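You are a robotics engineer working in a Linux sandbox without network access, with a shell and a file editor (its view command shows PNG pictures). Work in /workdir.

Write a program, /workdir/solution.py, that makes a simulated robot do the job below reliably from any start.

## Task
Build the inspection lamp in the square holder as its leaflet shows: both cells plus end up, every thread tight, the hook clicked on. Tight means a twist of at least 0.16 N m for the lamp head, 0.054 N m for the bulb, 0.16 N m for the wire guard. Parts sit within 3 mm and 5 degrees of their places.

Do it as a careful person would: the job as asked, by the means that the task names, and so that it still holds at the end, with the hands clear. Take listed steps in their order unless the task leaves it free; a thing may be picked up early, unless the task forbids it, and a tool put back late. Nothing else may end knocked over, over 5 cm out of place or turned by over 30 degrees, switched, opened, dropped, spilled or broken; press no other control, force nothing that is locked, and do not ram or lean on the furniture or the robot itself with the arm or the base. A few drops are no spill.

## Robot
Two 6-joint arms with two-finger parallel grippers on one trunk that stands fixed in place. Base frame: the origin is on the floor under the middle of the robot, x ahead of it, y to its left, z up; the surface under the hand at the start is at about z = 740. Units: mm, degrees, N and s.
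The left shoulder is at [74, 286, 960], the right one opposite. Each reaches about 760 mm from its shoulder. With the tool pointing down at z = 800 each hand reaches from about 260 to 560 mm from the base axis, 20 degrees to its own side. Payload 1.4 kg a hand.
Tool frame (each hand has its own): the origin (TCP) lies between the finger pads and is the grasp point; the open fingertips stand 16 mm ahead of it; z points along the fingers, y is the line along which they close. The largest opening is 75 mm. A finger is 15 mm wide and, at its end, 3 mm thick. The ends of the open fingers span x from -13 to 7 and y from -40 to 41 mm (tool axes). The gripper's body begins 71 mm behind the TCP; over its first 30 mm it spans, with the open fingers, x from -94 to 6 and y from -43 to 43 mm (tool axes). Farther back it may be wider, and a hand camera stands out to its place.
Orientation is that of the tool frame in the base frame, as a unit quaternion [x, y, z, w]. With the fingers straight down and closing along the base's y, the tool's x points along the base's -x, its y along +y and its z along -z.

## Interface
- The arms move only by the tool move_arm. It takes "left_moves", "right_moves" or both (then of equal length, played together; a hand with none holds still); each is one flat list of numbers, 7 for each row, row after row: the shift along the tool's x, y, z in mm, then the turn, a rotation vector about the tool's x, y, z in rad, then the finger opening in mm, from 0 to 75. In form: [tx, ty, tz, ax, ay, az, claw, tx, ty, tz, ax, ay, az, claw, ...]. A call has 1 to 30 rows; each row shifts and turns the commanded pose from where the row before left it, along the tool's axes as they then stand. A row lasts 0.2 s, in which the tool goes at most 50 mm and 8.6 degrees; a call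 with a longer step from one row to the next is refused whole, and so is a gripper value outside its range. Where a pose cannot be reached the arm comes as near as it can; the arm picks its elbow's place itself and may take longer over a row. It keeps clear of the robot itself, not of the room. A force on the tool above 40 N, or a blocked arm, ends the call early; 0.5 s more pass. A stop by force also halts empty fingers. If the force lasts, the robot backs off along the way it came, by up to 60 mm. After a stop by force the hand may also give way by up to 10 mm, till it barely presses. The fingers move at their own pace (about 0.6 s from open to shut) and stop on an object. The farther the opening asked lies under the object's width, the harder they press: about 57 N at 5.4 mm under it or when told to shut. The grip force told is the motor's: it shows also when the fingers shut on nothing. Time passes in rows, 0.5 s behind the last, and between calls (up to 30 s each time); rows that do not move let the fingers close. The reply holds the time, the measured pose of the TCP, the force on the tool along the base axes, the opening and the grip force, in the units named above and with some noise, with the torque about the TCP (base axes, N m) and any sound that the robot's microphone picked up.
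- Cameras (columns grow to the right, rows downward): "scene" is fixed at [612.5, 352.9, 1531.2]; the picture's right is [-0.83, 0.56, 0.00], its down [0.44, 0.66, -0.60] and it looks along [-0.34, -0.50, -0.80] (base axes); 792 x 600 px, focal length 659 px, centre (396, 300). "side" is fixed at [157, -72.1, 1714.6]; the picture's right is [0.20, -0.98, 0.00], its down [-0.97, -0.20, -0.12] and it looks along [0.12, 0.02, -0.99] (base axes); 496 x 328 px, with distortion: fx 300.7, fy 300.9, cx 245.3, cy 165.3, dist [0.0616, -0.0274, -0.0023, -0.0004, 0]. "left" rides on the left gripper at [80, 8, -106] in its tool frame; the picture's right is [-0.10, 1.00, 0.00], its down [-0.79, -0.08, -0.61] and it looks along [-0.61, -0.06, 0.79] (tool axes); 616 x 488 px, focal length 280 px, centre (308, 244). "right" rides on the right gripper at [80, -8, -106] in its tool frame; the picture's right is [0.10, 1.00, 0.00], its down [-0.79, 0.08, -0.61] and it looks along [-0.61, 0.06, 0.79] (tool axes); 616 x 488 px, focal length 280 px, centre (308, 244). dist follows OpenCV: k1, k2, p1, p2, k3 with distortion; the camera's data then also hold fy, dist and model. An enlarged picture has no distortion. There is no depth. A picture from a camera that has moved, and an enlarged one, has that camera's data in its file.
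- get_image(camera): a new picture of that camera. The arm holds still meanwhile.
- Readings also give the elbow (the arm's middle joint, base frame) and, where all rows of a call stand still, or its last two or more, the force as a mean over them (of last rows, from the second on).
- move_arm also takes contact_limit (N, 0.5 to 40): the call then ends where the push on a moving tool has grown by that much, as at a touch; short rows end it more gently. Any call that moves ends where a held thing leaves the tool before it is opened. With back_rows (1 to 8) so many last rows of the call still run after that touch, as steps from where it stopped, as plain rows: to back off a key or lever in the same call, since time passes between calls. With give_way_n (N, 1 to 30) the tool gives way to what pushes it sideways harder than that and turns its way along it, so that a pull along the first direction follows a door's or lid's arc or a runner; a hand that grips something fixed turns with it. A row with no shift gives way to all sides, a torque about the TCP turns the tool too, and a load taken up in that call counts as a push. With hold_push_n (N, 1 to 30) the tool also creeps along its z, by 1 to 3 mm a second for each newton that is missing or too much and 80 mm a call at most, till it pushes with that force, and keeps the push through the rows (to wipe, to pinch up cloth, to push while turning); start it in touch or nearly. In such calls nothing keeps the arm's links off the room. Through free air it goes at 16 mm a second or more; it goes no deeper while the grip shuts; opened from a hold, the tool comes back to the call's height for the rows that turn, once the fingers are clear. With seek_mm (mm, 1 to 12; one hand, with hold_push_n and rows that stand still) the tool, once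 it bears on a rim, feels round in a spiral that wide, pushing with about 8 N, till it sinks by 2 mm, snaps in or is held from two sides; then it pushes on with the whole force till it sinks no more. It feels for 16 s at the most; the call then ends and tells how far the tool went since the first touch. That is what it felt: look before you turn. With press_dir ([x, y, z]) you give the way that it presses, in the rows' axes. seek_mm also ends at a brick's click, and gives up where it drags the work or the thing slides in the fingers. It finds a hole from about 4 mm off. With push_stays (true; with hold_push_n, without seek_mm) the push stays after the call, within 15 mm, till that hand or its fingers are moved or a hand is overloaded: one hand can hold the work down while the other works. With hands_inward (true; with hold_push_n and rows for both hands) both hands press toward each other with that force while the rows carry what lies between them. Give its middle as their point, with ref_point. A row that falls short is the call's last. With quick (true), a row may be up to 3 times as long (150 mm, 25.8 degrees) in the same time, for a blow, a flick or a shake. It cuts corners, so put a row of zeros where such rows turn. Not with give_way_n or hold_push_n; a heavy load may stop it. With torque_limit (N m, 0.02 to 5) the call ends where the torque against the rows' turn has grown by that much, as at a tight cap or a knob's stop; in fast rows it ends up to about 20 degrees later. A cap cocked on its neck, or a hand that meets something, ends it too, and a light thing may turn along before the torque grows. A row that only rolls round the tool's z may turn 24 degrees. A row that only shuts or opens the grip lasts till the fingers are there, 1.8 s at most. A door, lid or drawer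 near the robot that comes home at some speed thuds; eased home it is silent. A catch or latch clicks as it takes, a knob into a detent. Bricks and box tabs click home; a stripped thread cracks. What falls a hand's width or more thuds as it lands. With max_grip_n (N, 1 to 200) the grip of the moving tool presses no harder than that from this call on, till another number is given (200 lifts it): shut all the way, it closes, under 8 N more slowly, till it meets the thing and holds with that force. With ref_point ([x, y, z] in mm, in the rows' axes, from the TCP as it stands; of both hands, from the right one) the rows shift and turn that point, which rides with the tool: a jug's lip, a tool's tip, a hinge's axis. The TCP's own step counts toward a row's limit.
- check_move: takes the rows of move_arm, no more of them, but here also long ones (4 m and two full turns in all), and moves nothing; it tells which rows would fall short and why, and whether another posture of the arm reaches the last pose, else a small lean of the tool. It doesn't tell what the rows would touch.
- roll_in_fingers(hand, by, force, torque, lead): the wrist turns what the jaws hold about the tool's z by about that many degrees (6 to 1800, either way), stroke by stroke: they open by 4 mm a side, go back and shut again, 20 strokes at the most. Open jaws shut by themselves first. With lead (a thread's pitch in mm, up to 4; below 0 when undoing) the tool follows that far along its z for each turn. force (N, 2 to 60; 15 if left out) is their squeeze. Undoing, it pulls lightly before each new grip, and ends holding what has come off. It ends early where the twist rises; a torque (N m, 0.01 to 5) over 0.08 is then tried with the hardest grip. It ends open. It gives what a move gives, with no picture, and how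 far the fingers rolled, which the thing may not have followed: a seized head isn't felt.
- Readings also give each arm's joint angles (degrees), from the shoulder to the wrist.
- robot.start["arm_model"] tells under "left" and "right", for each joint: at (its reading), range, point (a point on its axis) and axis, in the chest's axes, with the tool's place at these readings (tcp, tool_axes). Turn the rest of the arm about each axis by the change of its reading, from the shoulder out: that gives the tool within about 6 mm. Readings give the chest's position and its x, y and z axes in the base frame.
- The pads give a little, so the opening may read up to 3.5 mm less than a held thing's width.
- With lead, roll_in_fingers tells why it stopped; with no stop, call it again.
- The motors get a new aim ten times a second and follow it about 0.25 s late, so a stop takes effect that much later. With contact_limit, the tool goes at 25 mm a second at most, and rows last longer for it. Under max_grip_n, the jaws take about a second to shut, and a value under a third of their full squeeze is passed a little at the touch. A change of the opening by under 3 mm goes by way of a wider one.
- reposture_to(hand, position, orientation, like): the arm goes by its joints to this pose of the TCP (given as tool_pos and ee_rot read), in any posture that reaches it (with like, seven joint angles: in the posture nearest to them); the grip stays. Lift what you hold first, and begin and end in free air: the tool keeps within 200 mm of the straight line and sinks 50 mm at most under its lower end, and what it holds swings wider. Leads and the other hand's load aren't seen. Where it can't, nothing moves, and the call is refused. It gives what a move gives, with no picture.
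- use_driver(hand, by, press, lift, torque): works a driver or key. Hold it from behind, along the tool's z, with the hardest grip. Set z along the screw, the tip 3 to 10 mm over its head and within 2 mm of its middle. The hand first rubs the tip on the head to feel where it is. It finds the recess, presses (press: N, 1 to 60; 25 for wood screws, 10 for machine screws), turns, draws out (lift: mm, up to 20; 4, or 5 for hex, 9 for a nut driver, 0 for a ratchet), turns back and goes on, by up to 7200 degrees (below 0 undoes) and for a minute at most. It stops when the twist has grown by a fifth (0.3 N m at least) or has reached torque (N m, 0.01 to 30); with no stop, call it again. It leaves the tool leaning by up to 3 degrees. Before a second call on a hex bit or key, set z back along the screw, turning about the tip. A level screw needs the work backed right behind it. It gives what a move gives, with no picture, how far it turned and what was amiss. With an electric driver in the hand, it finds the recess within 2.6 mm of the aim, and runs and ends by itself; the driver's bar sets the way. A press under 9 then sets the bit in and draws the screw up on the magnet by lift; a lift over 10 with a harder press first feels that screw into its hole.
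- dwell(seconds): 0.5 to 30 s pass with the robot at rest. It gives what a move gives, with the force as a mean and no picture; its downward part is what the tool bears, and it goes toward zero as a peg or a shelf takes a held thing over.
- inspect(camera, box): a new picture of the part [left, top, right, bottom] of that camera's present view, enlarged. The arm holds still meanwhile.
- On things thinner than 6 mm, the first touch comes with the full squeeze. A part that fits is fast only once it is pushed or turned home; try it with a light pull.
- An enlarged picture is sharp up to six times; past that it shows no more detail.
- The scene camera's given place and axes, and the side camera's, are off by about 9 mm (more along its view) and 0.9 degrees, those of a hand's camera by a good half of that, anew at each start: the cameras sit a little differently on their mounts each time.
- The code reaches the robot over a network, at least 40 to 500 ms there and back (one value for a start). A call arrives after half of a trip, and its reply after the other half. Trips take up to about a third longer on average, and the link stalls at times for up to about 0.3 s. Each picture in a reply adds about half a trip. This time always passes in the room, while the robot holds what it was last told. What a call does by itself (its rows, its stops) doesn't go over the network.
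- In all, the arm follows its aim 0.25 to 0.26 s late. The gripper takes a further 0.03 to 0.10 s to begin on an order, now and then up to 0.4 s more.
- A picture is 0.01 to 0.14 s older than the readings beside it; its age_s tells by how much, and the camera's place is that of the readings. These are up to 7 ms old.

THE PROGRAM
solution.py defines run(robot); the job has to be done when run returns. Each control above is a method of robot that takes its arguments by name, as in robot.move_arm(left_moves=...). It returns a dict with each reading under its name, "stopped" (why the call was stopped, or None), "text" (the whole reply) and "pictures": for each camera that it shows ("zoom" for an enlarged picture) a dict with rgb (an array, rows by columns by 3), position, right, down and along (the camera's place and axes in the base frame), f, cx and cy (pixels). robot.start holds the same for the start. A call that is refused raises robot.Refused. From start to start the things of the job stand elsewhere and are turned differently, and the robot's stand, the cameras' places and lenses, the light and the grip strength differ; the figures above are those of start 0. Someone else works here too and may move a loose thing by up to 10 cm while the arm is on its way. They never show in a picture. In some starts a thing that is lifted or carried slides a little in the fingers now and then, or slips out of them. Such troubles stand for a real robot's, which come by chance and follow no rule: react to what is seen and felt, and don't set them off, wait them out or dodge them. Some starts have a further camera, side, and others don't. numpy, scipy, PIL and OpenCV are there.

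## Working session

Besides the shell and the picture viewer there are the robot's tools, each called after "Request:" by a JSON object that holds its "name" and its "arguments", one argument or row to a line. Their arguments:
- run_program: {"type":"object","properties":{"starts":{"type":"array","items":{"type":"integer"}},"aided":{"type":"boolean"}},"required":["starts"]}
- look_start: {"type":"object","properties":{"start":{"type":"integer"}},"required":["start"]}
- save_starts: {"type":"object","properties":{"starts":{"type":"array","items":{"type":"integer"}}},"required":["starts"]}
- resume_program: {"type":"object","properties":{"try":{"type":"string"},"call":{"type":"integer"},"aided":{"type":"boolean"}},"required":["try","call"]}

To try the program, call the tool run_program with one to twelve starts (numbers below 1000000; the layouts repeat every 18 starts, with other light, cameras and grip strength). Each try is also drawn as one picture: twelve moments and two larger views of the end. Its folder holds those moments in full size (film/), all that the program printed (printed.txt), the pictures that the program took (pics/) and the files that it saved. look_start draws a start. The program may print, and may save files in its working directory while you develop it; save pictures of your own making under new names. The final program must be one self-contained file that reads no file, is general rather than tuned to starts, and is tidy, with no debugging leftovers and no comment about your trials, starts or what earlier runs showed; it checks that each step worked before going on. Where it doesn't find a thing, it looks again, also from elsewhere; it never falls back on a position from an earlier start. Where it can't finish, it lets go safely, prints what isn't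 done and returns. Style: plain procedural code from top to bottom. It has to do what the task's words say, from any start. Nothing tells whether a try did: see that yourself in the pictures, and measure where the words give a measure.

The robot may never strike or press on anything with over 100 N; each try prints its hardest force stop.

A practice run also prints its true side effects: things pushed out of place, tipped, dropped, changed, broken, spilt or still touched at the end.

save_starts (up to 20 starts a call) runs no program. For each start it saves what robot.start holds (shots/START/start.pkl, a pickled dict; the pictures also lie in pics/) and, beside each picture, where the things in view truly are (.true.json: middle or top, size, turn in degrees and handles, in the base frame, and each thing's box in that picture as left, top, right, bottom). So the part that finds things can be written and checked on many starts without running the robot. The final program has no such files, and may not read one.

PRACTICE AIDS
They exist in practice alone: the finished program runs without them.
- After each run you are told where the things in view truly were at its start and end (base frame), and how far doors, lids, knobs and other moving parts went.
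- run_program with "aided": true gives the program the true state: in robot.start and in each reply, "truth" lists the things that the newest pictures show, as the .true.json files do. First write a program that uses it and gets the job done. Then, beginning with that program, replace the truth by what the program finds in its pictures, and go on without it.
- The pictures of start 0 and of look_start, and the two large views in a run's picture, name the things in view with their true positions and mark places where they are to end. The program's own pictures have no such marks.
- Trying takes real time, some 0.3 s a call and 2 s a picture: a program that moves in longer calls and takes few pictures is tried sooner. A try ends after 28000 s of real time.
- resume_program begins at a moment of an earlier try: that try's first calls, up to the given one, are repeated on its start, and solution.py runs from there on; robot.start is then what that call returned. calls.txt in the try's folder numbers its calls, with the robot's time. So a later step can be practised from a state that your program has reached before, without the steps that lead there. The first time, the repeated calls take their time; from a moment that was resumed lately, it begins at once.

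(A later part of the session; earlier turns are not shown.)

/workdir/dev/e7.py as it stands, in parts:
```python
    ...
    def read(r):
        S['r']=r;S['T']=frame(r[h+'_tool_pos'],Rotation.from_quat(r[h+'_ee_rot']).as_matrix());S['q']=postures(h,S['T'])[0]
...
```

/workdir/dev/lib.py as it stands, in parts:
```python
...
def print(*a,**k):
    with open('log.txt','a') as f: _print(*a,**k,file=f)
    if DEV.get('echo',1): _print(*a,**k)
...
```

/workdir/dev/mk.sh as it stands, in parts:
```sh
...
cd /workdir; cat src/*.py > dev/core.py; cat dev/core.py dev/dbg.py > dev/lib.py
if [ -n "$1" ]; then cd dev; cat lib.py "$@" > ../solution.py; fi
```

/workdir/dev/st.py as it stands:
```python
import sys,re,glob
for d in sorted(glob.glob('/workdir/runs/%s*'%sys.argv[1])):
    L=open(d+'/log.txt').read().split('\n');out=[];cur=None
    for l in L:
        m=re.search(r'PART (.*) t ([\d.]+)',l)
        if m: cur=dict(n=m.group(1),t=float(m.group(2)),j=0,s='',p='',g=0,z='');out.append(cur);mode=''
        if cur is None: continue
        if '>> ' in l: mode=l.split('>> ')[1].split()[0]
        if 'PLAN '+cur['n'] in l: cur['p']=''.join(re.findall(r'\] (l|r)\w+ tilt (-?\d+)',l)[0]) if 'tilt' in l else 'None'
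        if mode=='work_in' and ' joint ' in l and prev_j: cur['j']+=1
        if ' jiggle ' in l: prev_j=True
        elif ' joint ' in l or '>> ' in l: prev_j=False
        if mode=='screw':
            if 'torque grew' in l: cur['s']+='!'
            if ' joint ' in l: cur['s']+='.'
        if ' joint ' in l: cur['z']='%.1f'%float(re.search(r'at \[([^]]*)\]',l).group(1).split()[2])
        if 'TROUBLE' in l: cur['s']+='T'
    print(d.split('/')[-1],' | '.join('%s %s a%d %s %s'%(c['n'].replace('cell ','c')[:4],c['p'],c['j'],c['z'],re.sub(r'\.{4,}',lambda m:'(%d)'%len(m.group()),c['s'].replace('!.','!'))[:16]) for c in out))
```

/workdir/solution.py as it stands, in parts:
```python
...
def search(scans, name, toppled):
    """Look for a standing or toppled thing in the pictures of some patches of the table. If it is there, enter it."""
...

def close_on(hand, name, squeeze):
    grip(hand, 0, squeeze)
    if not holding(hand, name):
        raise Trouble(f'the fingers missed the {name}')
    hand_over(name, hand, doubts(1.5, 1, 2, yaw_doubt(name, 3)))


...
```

View /workdir/runs/035_start151/film.png

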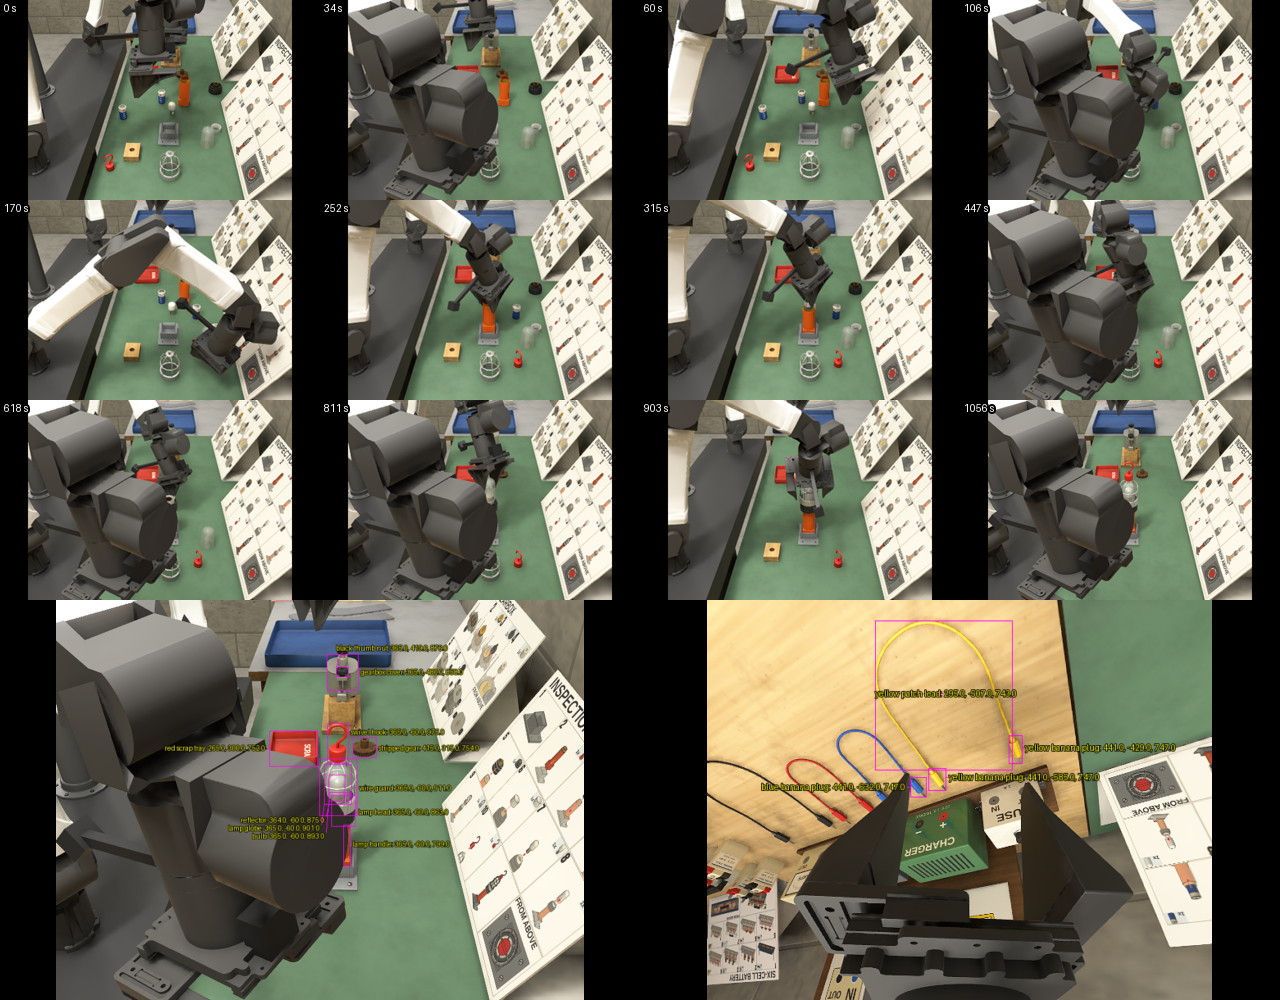

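View /workdir/runs/035_start152/film.png

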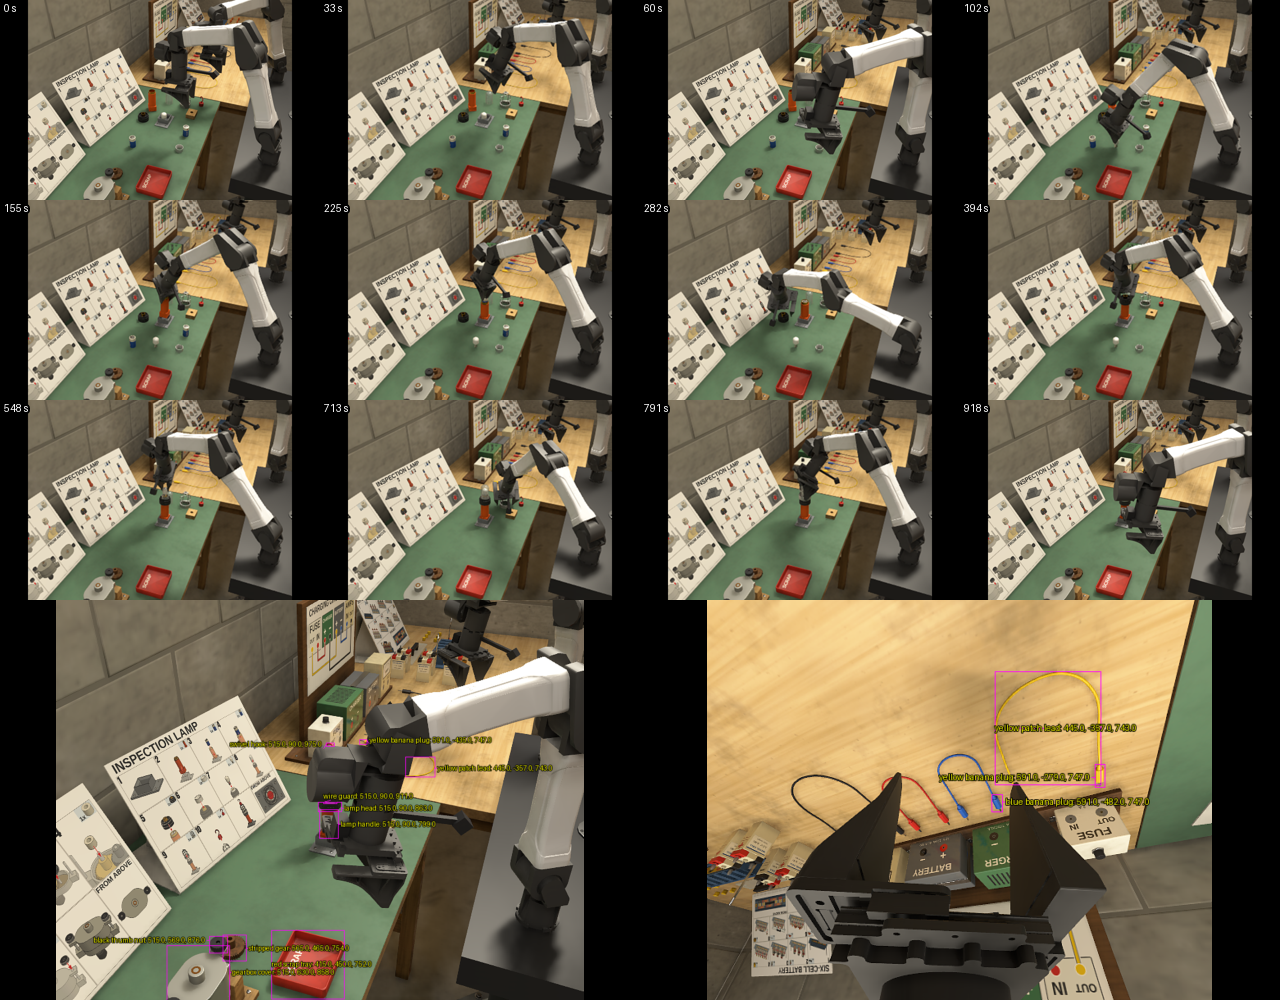

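```bash
cd /workdir/runs; ls 035_start151/pics | sed -n '1,8p'; awk '{$1="";$2="";$3="";print}' 035_start151/calls.txt | cut -c1-70 | sort | uniq -c | sort -rn | head -8; awk '$2>335 && $2<400' 035_start151/calls.txt | cut -c1-40 | tr '\n' ';'; echo; ls 035_start151/pics | grep png | tr '\n' ' ' | cut -c1-1800; for s in 147 153 156; do echo; echo $s; grep get_image 035_start$s/calls.txt | cut -d' ' -f1,2 | tr '\n' ';'; done
```

```text
000_left.json
000_left.png
000_right.json
000_right.png
000_scene.json
000_scene.png
000_side.json
000_side.png
    291    move_arm
    188    inspect
      6    get_image
163 336.6 s move_arm;164 336.8 s inspect;165 340.5 s move_arm;166 340.7 s inspect;167 344.2 s move_arm;168 344.4 s inspect;169 345.6 s move_arm;170 348.7 s move_arm;171 348.9 s inspect;172 352.4 s move_arm;173 352.6 s inspect;174 358.9 s move_arm;175 365.2 s move_arm;176 365.5 s inspect;177 367.1 s move_arm;178 369.6 s move_arm;179 369.9 s inspect;180 376.3 s move_arm;181 381.1 s move_arm;182 381.3 s inspect;183 385.9 s move_arm;184 386.1 s inspect;185 389.5 s move_arm;186 389.7 s inspect;187 392.1 s move_arm;188 393.8 s move_arm;189 394.0 s inspect;190 399.1 s move_arm;191 399.3 s inspect;
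000_left.png 000_right.png 000_scene.png 000_side.png 001_zoom.png 004_zoom.png 006_scene.png 007_zoom.png 008_zoom.png 009_zoom.png 010_zoom.png 011_zoom.png 012_zoom.png 013_zoom.png 015_zoom.png 016_zoom.png 017_zoom.png 020_left.png 021_zoom.png 023_zoom.png 024_zoom.png 025_zoom.png 026_zoom.png 027_zoom.png 028_zoom.png 029_zoom.png 032_left.png 033_zoom.png 034_zoom.png 035_zoom.png 037_zoom.png 038_zoom.png 039_zoom.png 043_right.png 044_zoom.png 046_zoom.png 047_zoom.png 048_zoom.png 049_zoom.png 050_zoom.png 051_zoom.png 052_zoom.png 055_right.png 056_zoom.png 057_zoom.png 058_zoom.png 059_zoom.png 060_zoom.png 061_zoom.png 064_right.png 065_zoom.png 066_zoom.png 067_zoom.png 068_zoom.png 069_zoom.png 070_zoom.png 071_zoom.png 072_zoom.png 073_zoom.png 079_zoom.png 081_zoom.png 084_zoom.png 087_zoom.png 091_zoom.png 097_zoom.png 103_zoom.png 106_zoom.png 108_zoom.png 112_zoom.png 116_zoom.png 122_zoom.png 125_zoom.png 127_zoom.png 129_zoom.png 132_zoom.png 136_zoom.png 139_zoom.png 141_zoom.png 144_zoom.png 147_zoom.png 149_zoom.png 154_zoom.png 158_zoom.png 160_zoom.png 162_zoom.png 165_zoom.png 168_zoom.png 170_zoom.png 172_zoom.png 176_zoom.png 178_zoom.png 182_zoom.png 185_zoom.png 186_zoom.png 188_zoom.png 190_zoom.png 193_zoom.png 196_zoom.png 198_zoom.png 200_zoom.png 203_zoom.png 206_zoom.png 209_zoom.png 212_zoom.png 216_zoom.png 218_zoom.png 220_zoom.png 223_zoom.png 226_zoom.png 228_zoom.png 231_zoom.png 233_zoom.png 236_zoom.png 242_zoom.png 247_zoom.png 253_zoom.png 258_zoom.png 264_zoom.png 269_zoom.png 275_zoom.png 280_zoom.png 286_zoom.png 291_zoom.png 293_zoom.png 295_zoom.png 297_zoom.png 299_zoom.png 303_zoom.png 305_zoom.png 307_zoom.png 310_zoom.png 312_zoom.png 314_zoom.png 318_zoom.png 321_zoom.png 324_zoom.png 326_zoom.png 328_zoom.png 

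147
5 6.7;25 25.4;34 31.1;37 40.4;39 43.6;212 416.4;
153
5 8.6;17 21.9;32 29.9;35 38.9;37 41.8;68 118.4;76 124.3;
156
5 7.7;24 30.2;33 36.7;43 49.0;45 52.4;80 129.5;
```

```bash
cd /workdir/runs; cat > /workdir/dev/mont.py <<'EOF'
import sys,glob,cv2,numpy as np
rows=[]
for spec in sys.argv[2:]:
    d,lo,hi,*st=spec.split(':');fs=[f for f in sorted(glob.glob(d+'/pics/*.png')) if int(lo)<=int(f.split('/')[-1][:3])<=int(hi)]
    fs=fs[::int(st[0])] if st else fs
    ims=[]
    for f in fs[:6]:
        im=cv2.resize(cv2.imread(f),(260,206),interpolation=cv2.INTER_AREA);cv2.putText(im,d[-3:]+' '+f.split('/')[-1][:-4],(3,14),0,.45,(0,255,255),1);ims.append(im)
    rows.append(np.hstack(ims+[np.zeros((206,260,3),np.uint8)]*(6-len(ims))))
cv2.imwrite(sys.argv[1],np.vstack(rows))
EOF
python3 /workdir/dev/mont.py /workdir/dev/m1.png 035_start151:170:186 035_start151:186:200 035_start147:200:216 035_start153:58:72 035_start156:68:84
```

```text
(no output)
```

View /workdir/dev/m1.png

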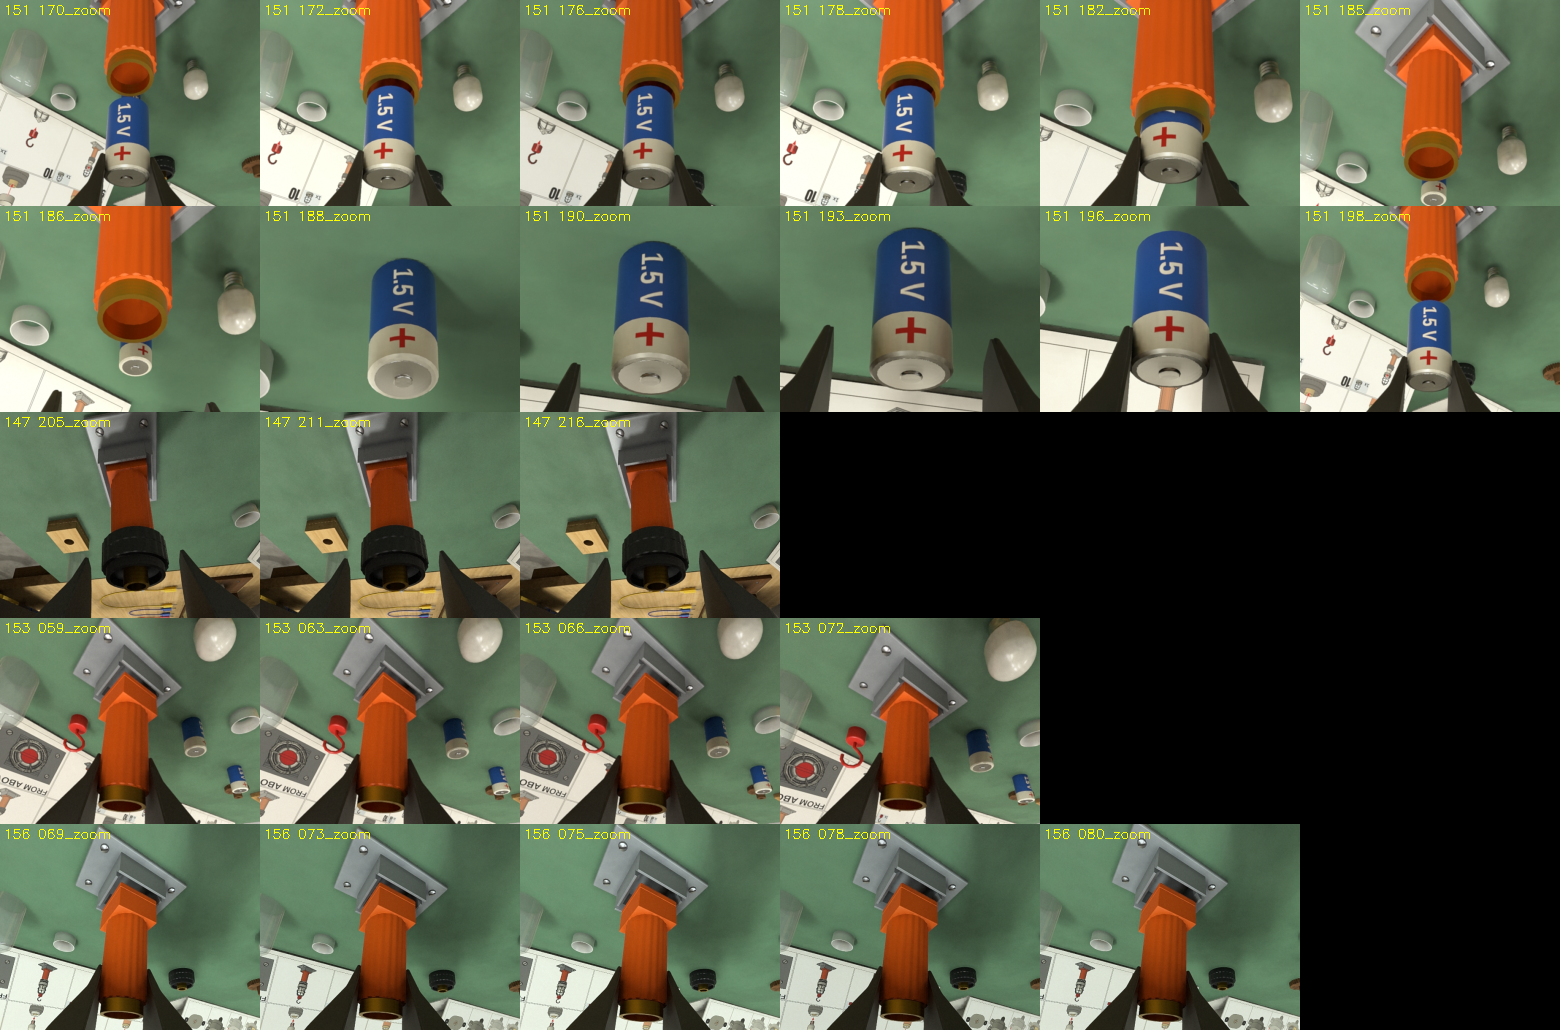

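```bash
cd /workdir/runs; for s in 147 153 156 152; do echo $s $(ls 035_start$s/pics | grep 'scene.png\|left.png\|right.png' | tr '\n' ' '); done
n147=$(ls 035_start147/pics | grep scene.png | tail -1 | cut -c1-3 | sed 's/^0*//'); n153=$(ls 035_start153/pics | grep scene.png | sed -n 3p | cut -c1-3| sed 's/^0*//'); n156=$(ls 035_start156/pics | grep scene.png | tail -1 | cut -c1-3| sed 's/^0*//'); n152=$(ls 035_start152/pics | grep scene.png | tail -1 | cut -c1-3| sed 's/^0*//'); echo $n147 $n153 $n156 $n152
python3 /workdir/dev/mont.py /workdir/dev/m1.png 035_start151:200:218 035_start147:$((n147-10)):$((n147+3)) 035_start153:$((n153-10)):$((n153+3)) 035_start156:$((n156-10)):$((n156+3)) 035_start152:$((n152-4)):$((n152+6))
```

```text
147 000_left.png 000_right.png 000_scene.png 006_scene.png 029_left.png 039_left.png 043_right.png 046_right.png 250_scene.png
153 000_left.png 000_right.png 000_scene.png 006_scene.png 020_left.png 036_left.png 040_right.png 043_right.png 083_scene.png 091_left.png
156 000_left.png 000_right.png 000_scene.png 006_scene.png 029_left.png 039_left.png 050_right.png 053_right.png 097_scene.png
152 000_left.png 000_right.png 000_scene.png 006_scene.png 021_left.png 035_left.png 047_right.png 050_right.png 055_scene.png 065_left.png
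250 83 97 55
```

View /workdir/dev/m1.png

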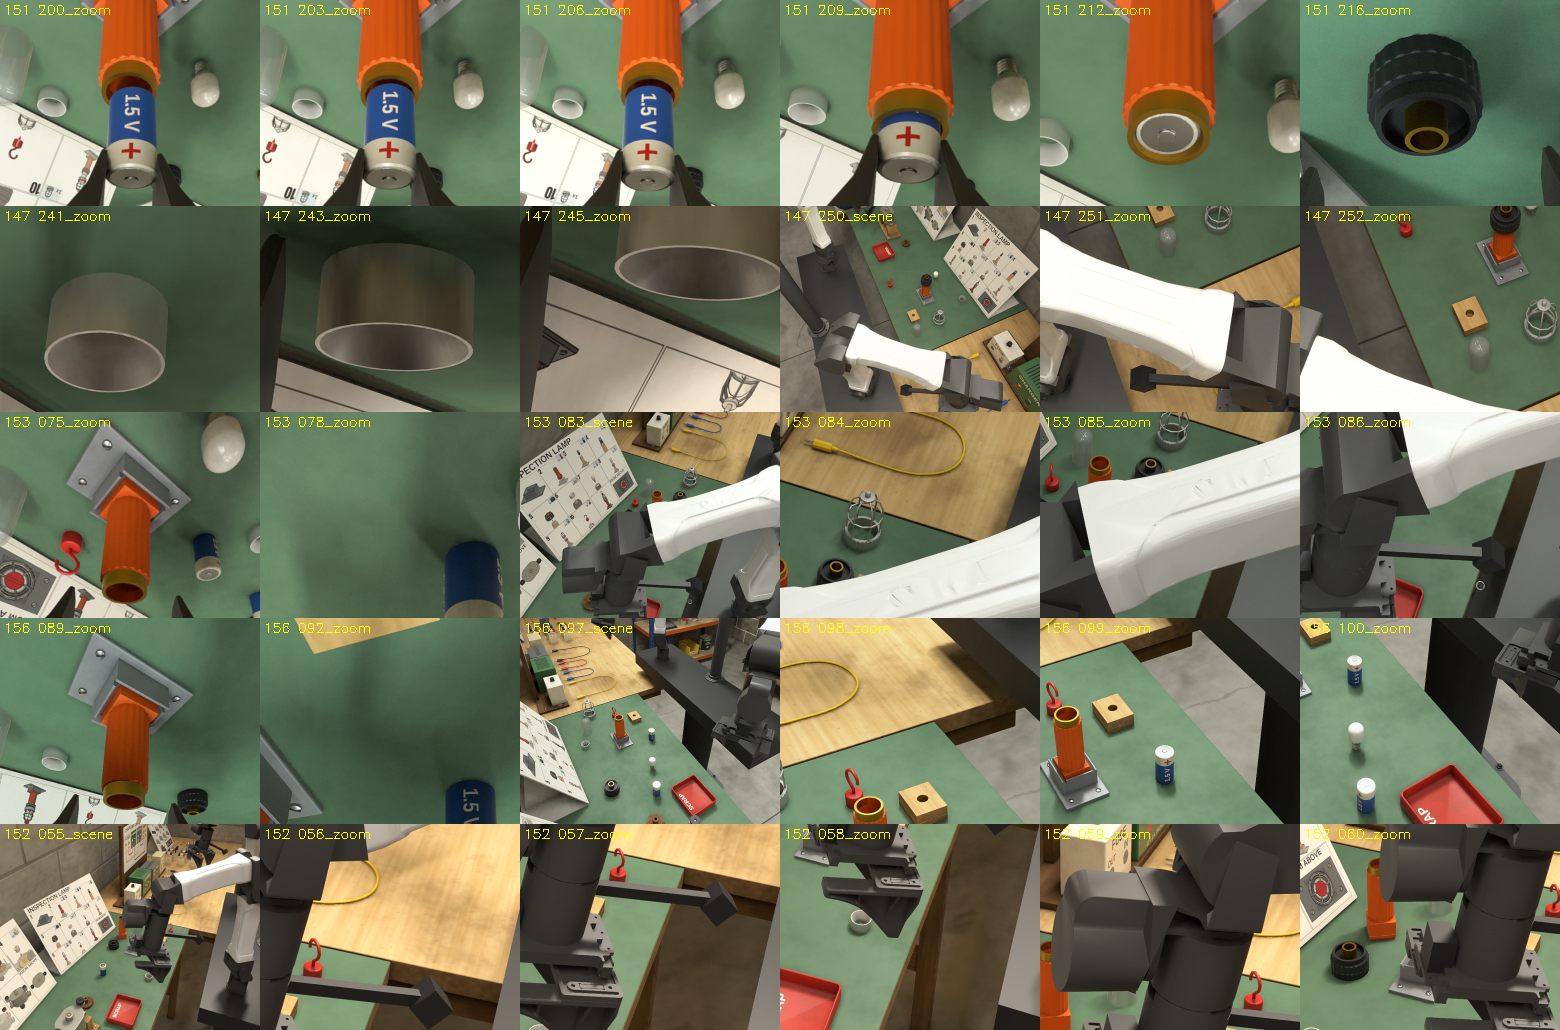

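```bash
cd /workdir; python3 - <<'EOF'
import re,glob,collections
def body(p,n):
    s=open(p).read();i=s.index('def %s('%n);return s[i:s.index('\n\n\n',i)]
print('screw unchanged:',all(body('solution.py',n)==body('runs/034_start144/solution.py',n) for n in('screw','play','close_on')), re.search('THREAD = .*',open('solution.py').read())[0], re.search('THREAD = .*',open('runs/034_start144/solution.py').read())[0])
EOF
grep -m4 "torque grew" runs/034_start144/log.txt | cut -c1-330; cd dev; python3 st.py 034 | cut -c1-260; cmp ../solution.py ../runs/035_start156/solution.py && echo same file as tested
```

```text
screw unchanged: True THREAD = dict(head=(20, .25), bulb=(14, .09), guard=(35, .25)) THREAD = dict(head=(20, .25), bulb=(14, .09), guard=(35, .25))
[229]   text: stopped in row 9 (right hand): the torque grew by the amount asked; the commanded pose is now the measured one
[234]   text: stopped in row 3 (right hand): the torque grew by the amount asked; the commanded pose is now the measured one
[327]   text: stopped in row 9 (right hand): the torque grew by the amount asked; the commanded pose is now the measured one
[332]   text: stopped in row 3 (right hand): the torque grew by the amount asked; the commanded pose is now the measured one
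034_start123 hand r25 a1 5.1  | c1 l25 a1 75.5  | c2 l30 a1 57.1  | head l25 a1 100.4 (9)!! | refl l25 a1 21.9  | bulb l30 a1 22.4 (9)!! | glob l45 a1 22.0  | guar r35 a1 22.1 (9)!! | hook r25 a1 79.6 
034_start124 hand r30 a1 5.1  | c1 r25 a1 78.5  | c2 r40 a1 57.3  | head l25 a1 100.1 (9)!! | refl l25 a1 22.1  | bulb l25 a1 22.4 (9)!! | glob l25 a1 22.2  | guar r35 a1 22.1 (9)!! | hook r30 a1 79.3 
034_start125 hand r25 a1 5.2  | c1 l25 a0  T | c1  a0  T | c1  a0  T | c1 l35 a1 79.5  | c2 l25 a1 57.4  | head l30 a1 100.5 (9)!! | refl r15 a1 21.8  | bulb  a0  T | bulb r25 a1 22.6 (9)!! | glob l30 a1 21.9  | guar l40 a1 22.1 (9)!! | hook l35 a1 79.3 
034_start127 hand r25 a1 5.2  | c1 l25 a0  T | c1 l35 a1 78.6  | c2 l25 a1 56.6  | head l30 a1 100.5 (9)!! | refl r10 a1 21.9  | bulb r45 a1 22.5 (9)!! | glob r25 a1 22.3  | guar r35 a1 22.1 (9)!! | hook r40 a1 79.6 
034_start128 hand r30 a1 5.2  | c1 r25 a1 80.0  | c2 r30 a1 57.5  | head r25 a1 100.4 (9)!! | refl l25 a1 22.2  | bulb l25 a1 22.3 (9)!! | glob l25 a1 23.1  | guar r35 a1 22.1 (9)!! | hook r25 a1 79.5 
034_start129 hand l35 a1 5.3  | c1 l25 a1 80.1  | c2 l25 a1 56.8  | head l25 a1 100.4 (9)!! | refl r40 a1 21.8  | bulb l25 a1 22.4 (9)!! | glob l25 a2 22.1  | guar l35 a1 22.1 (9)!! | hook l25 a1 79.6 
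034_start131 hand r25 a1 5.1  | c1 r25 a1 80.1  | c2 l25 a1 57.3  | head l25 a1 100.2 (9)!! | refl l25 a1 22.3  | bulb l25 a1 22.5 (9)!! | glob r40 a2 21.9  | guar r35 a1 22.1 (9)!! | hook l30 a1 79.2 
034_start134 hand l35 a1 5.2  | c1 l25 a1 80.0  | c2 l25 a2 57.3  | head l35 a1 99.9 (9)!! | refl l25 a0  T | refl l20 a1 22.3  | bulb l30 a1 22.4 (9)!! | glob l30 a1 22.1  | guar l35 a1 22.0 (9)!! | hook l25 a1 79.1 
034_start137 hand r25 a1 5.0  | c1 r25 a1 80.4  | c2 r25 a1 57.5  | head r45 a1 100.4 (9)!! | refl r20 a1 22.1  | bulb r25 a1 22.6 (9)!! | glob r25 a0  T | glob r40 a2 22.1  | guar r35 a1 22.1 (9)!! | hook r35 a1 79.5 
034_start138 hand r30 a2 5.2  | c1 l25 a1 79.8  | c2 l25 a1 57.3  | head l25 a1 100.2 (9)!! | refl l35 a2 22.1  | bulb l25 a1 22.4 (9)!! | glob l40 a1 22.0  | guar r35 a1 22.1 (9)!! | hook r30 a1 79.5 
034_start140 hand r25 a1 5.2  | c1 r15 a1 80.5  | c2 r35 a1 57.3  | head l10 a1 100.2 (9)!! | refl l25 a2 22.0  | bulb l25 a1 22.4 (9)!! | glob l25 a1 22.2  | guar l40 a1 22.1 (9)!! | hook l25 a1 79.5 
034_start144 hand r25 a0  T | hand r25 a1 5.1  | c1 r25 a1 78.7  | c2 r10 a1 57.0  | head r25 a1 100.4 (9)!! | refl r30 a1 21.9  | bulb r20 a1 22.6 (9)!! | glob r25 a1 22.3  | guar l35 a0  T | guar l40 a1 22.1 (9)!! | hook l25 a1 83.6 T | hook l20 a1 79.7 
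same file as tested
```

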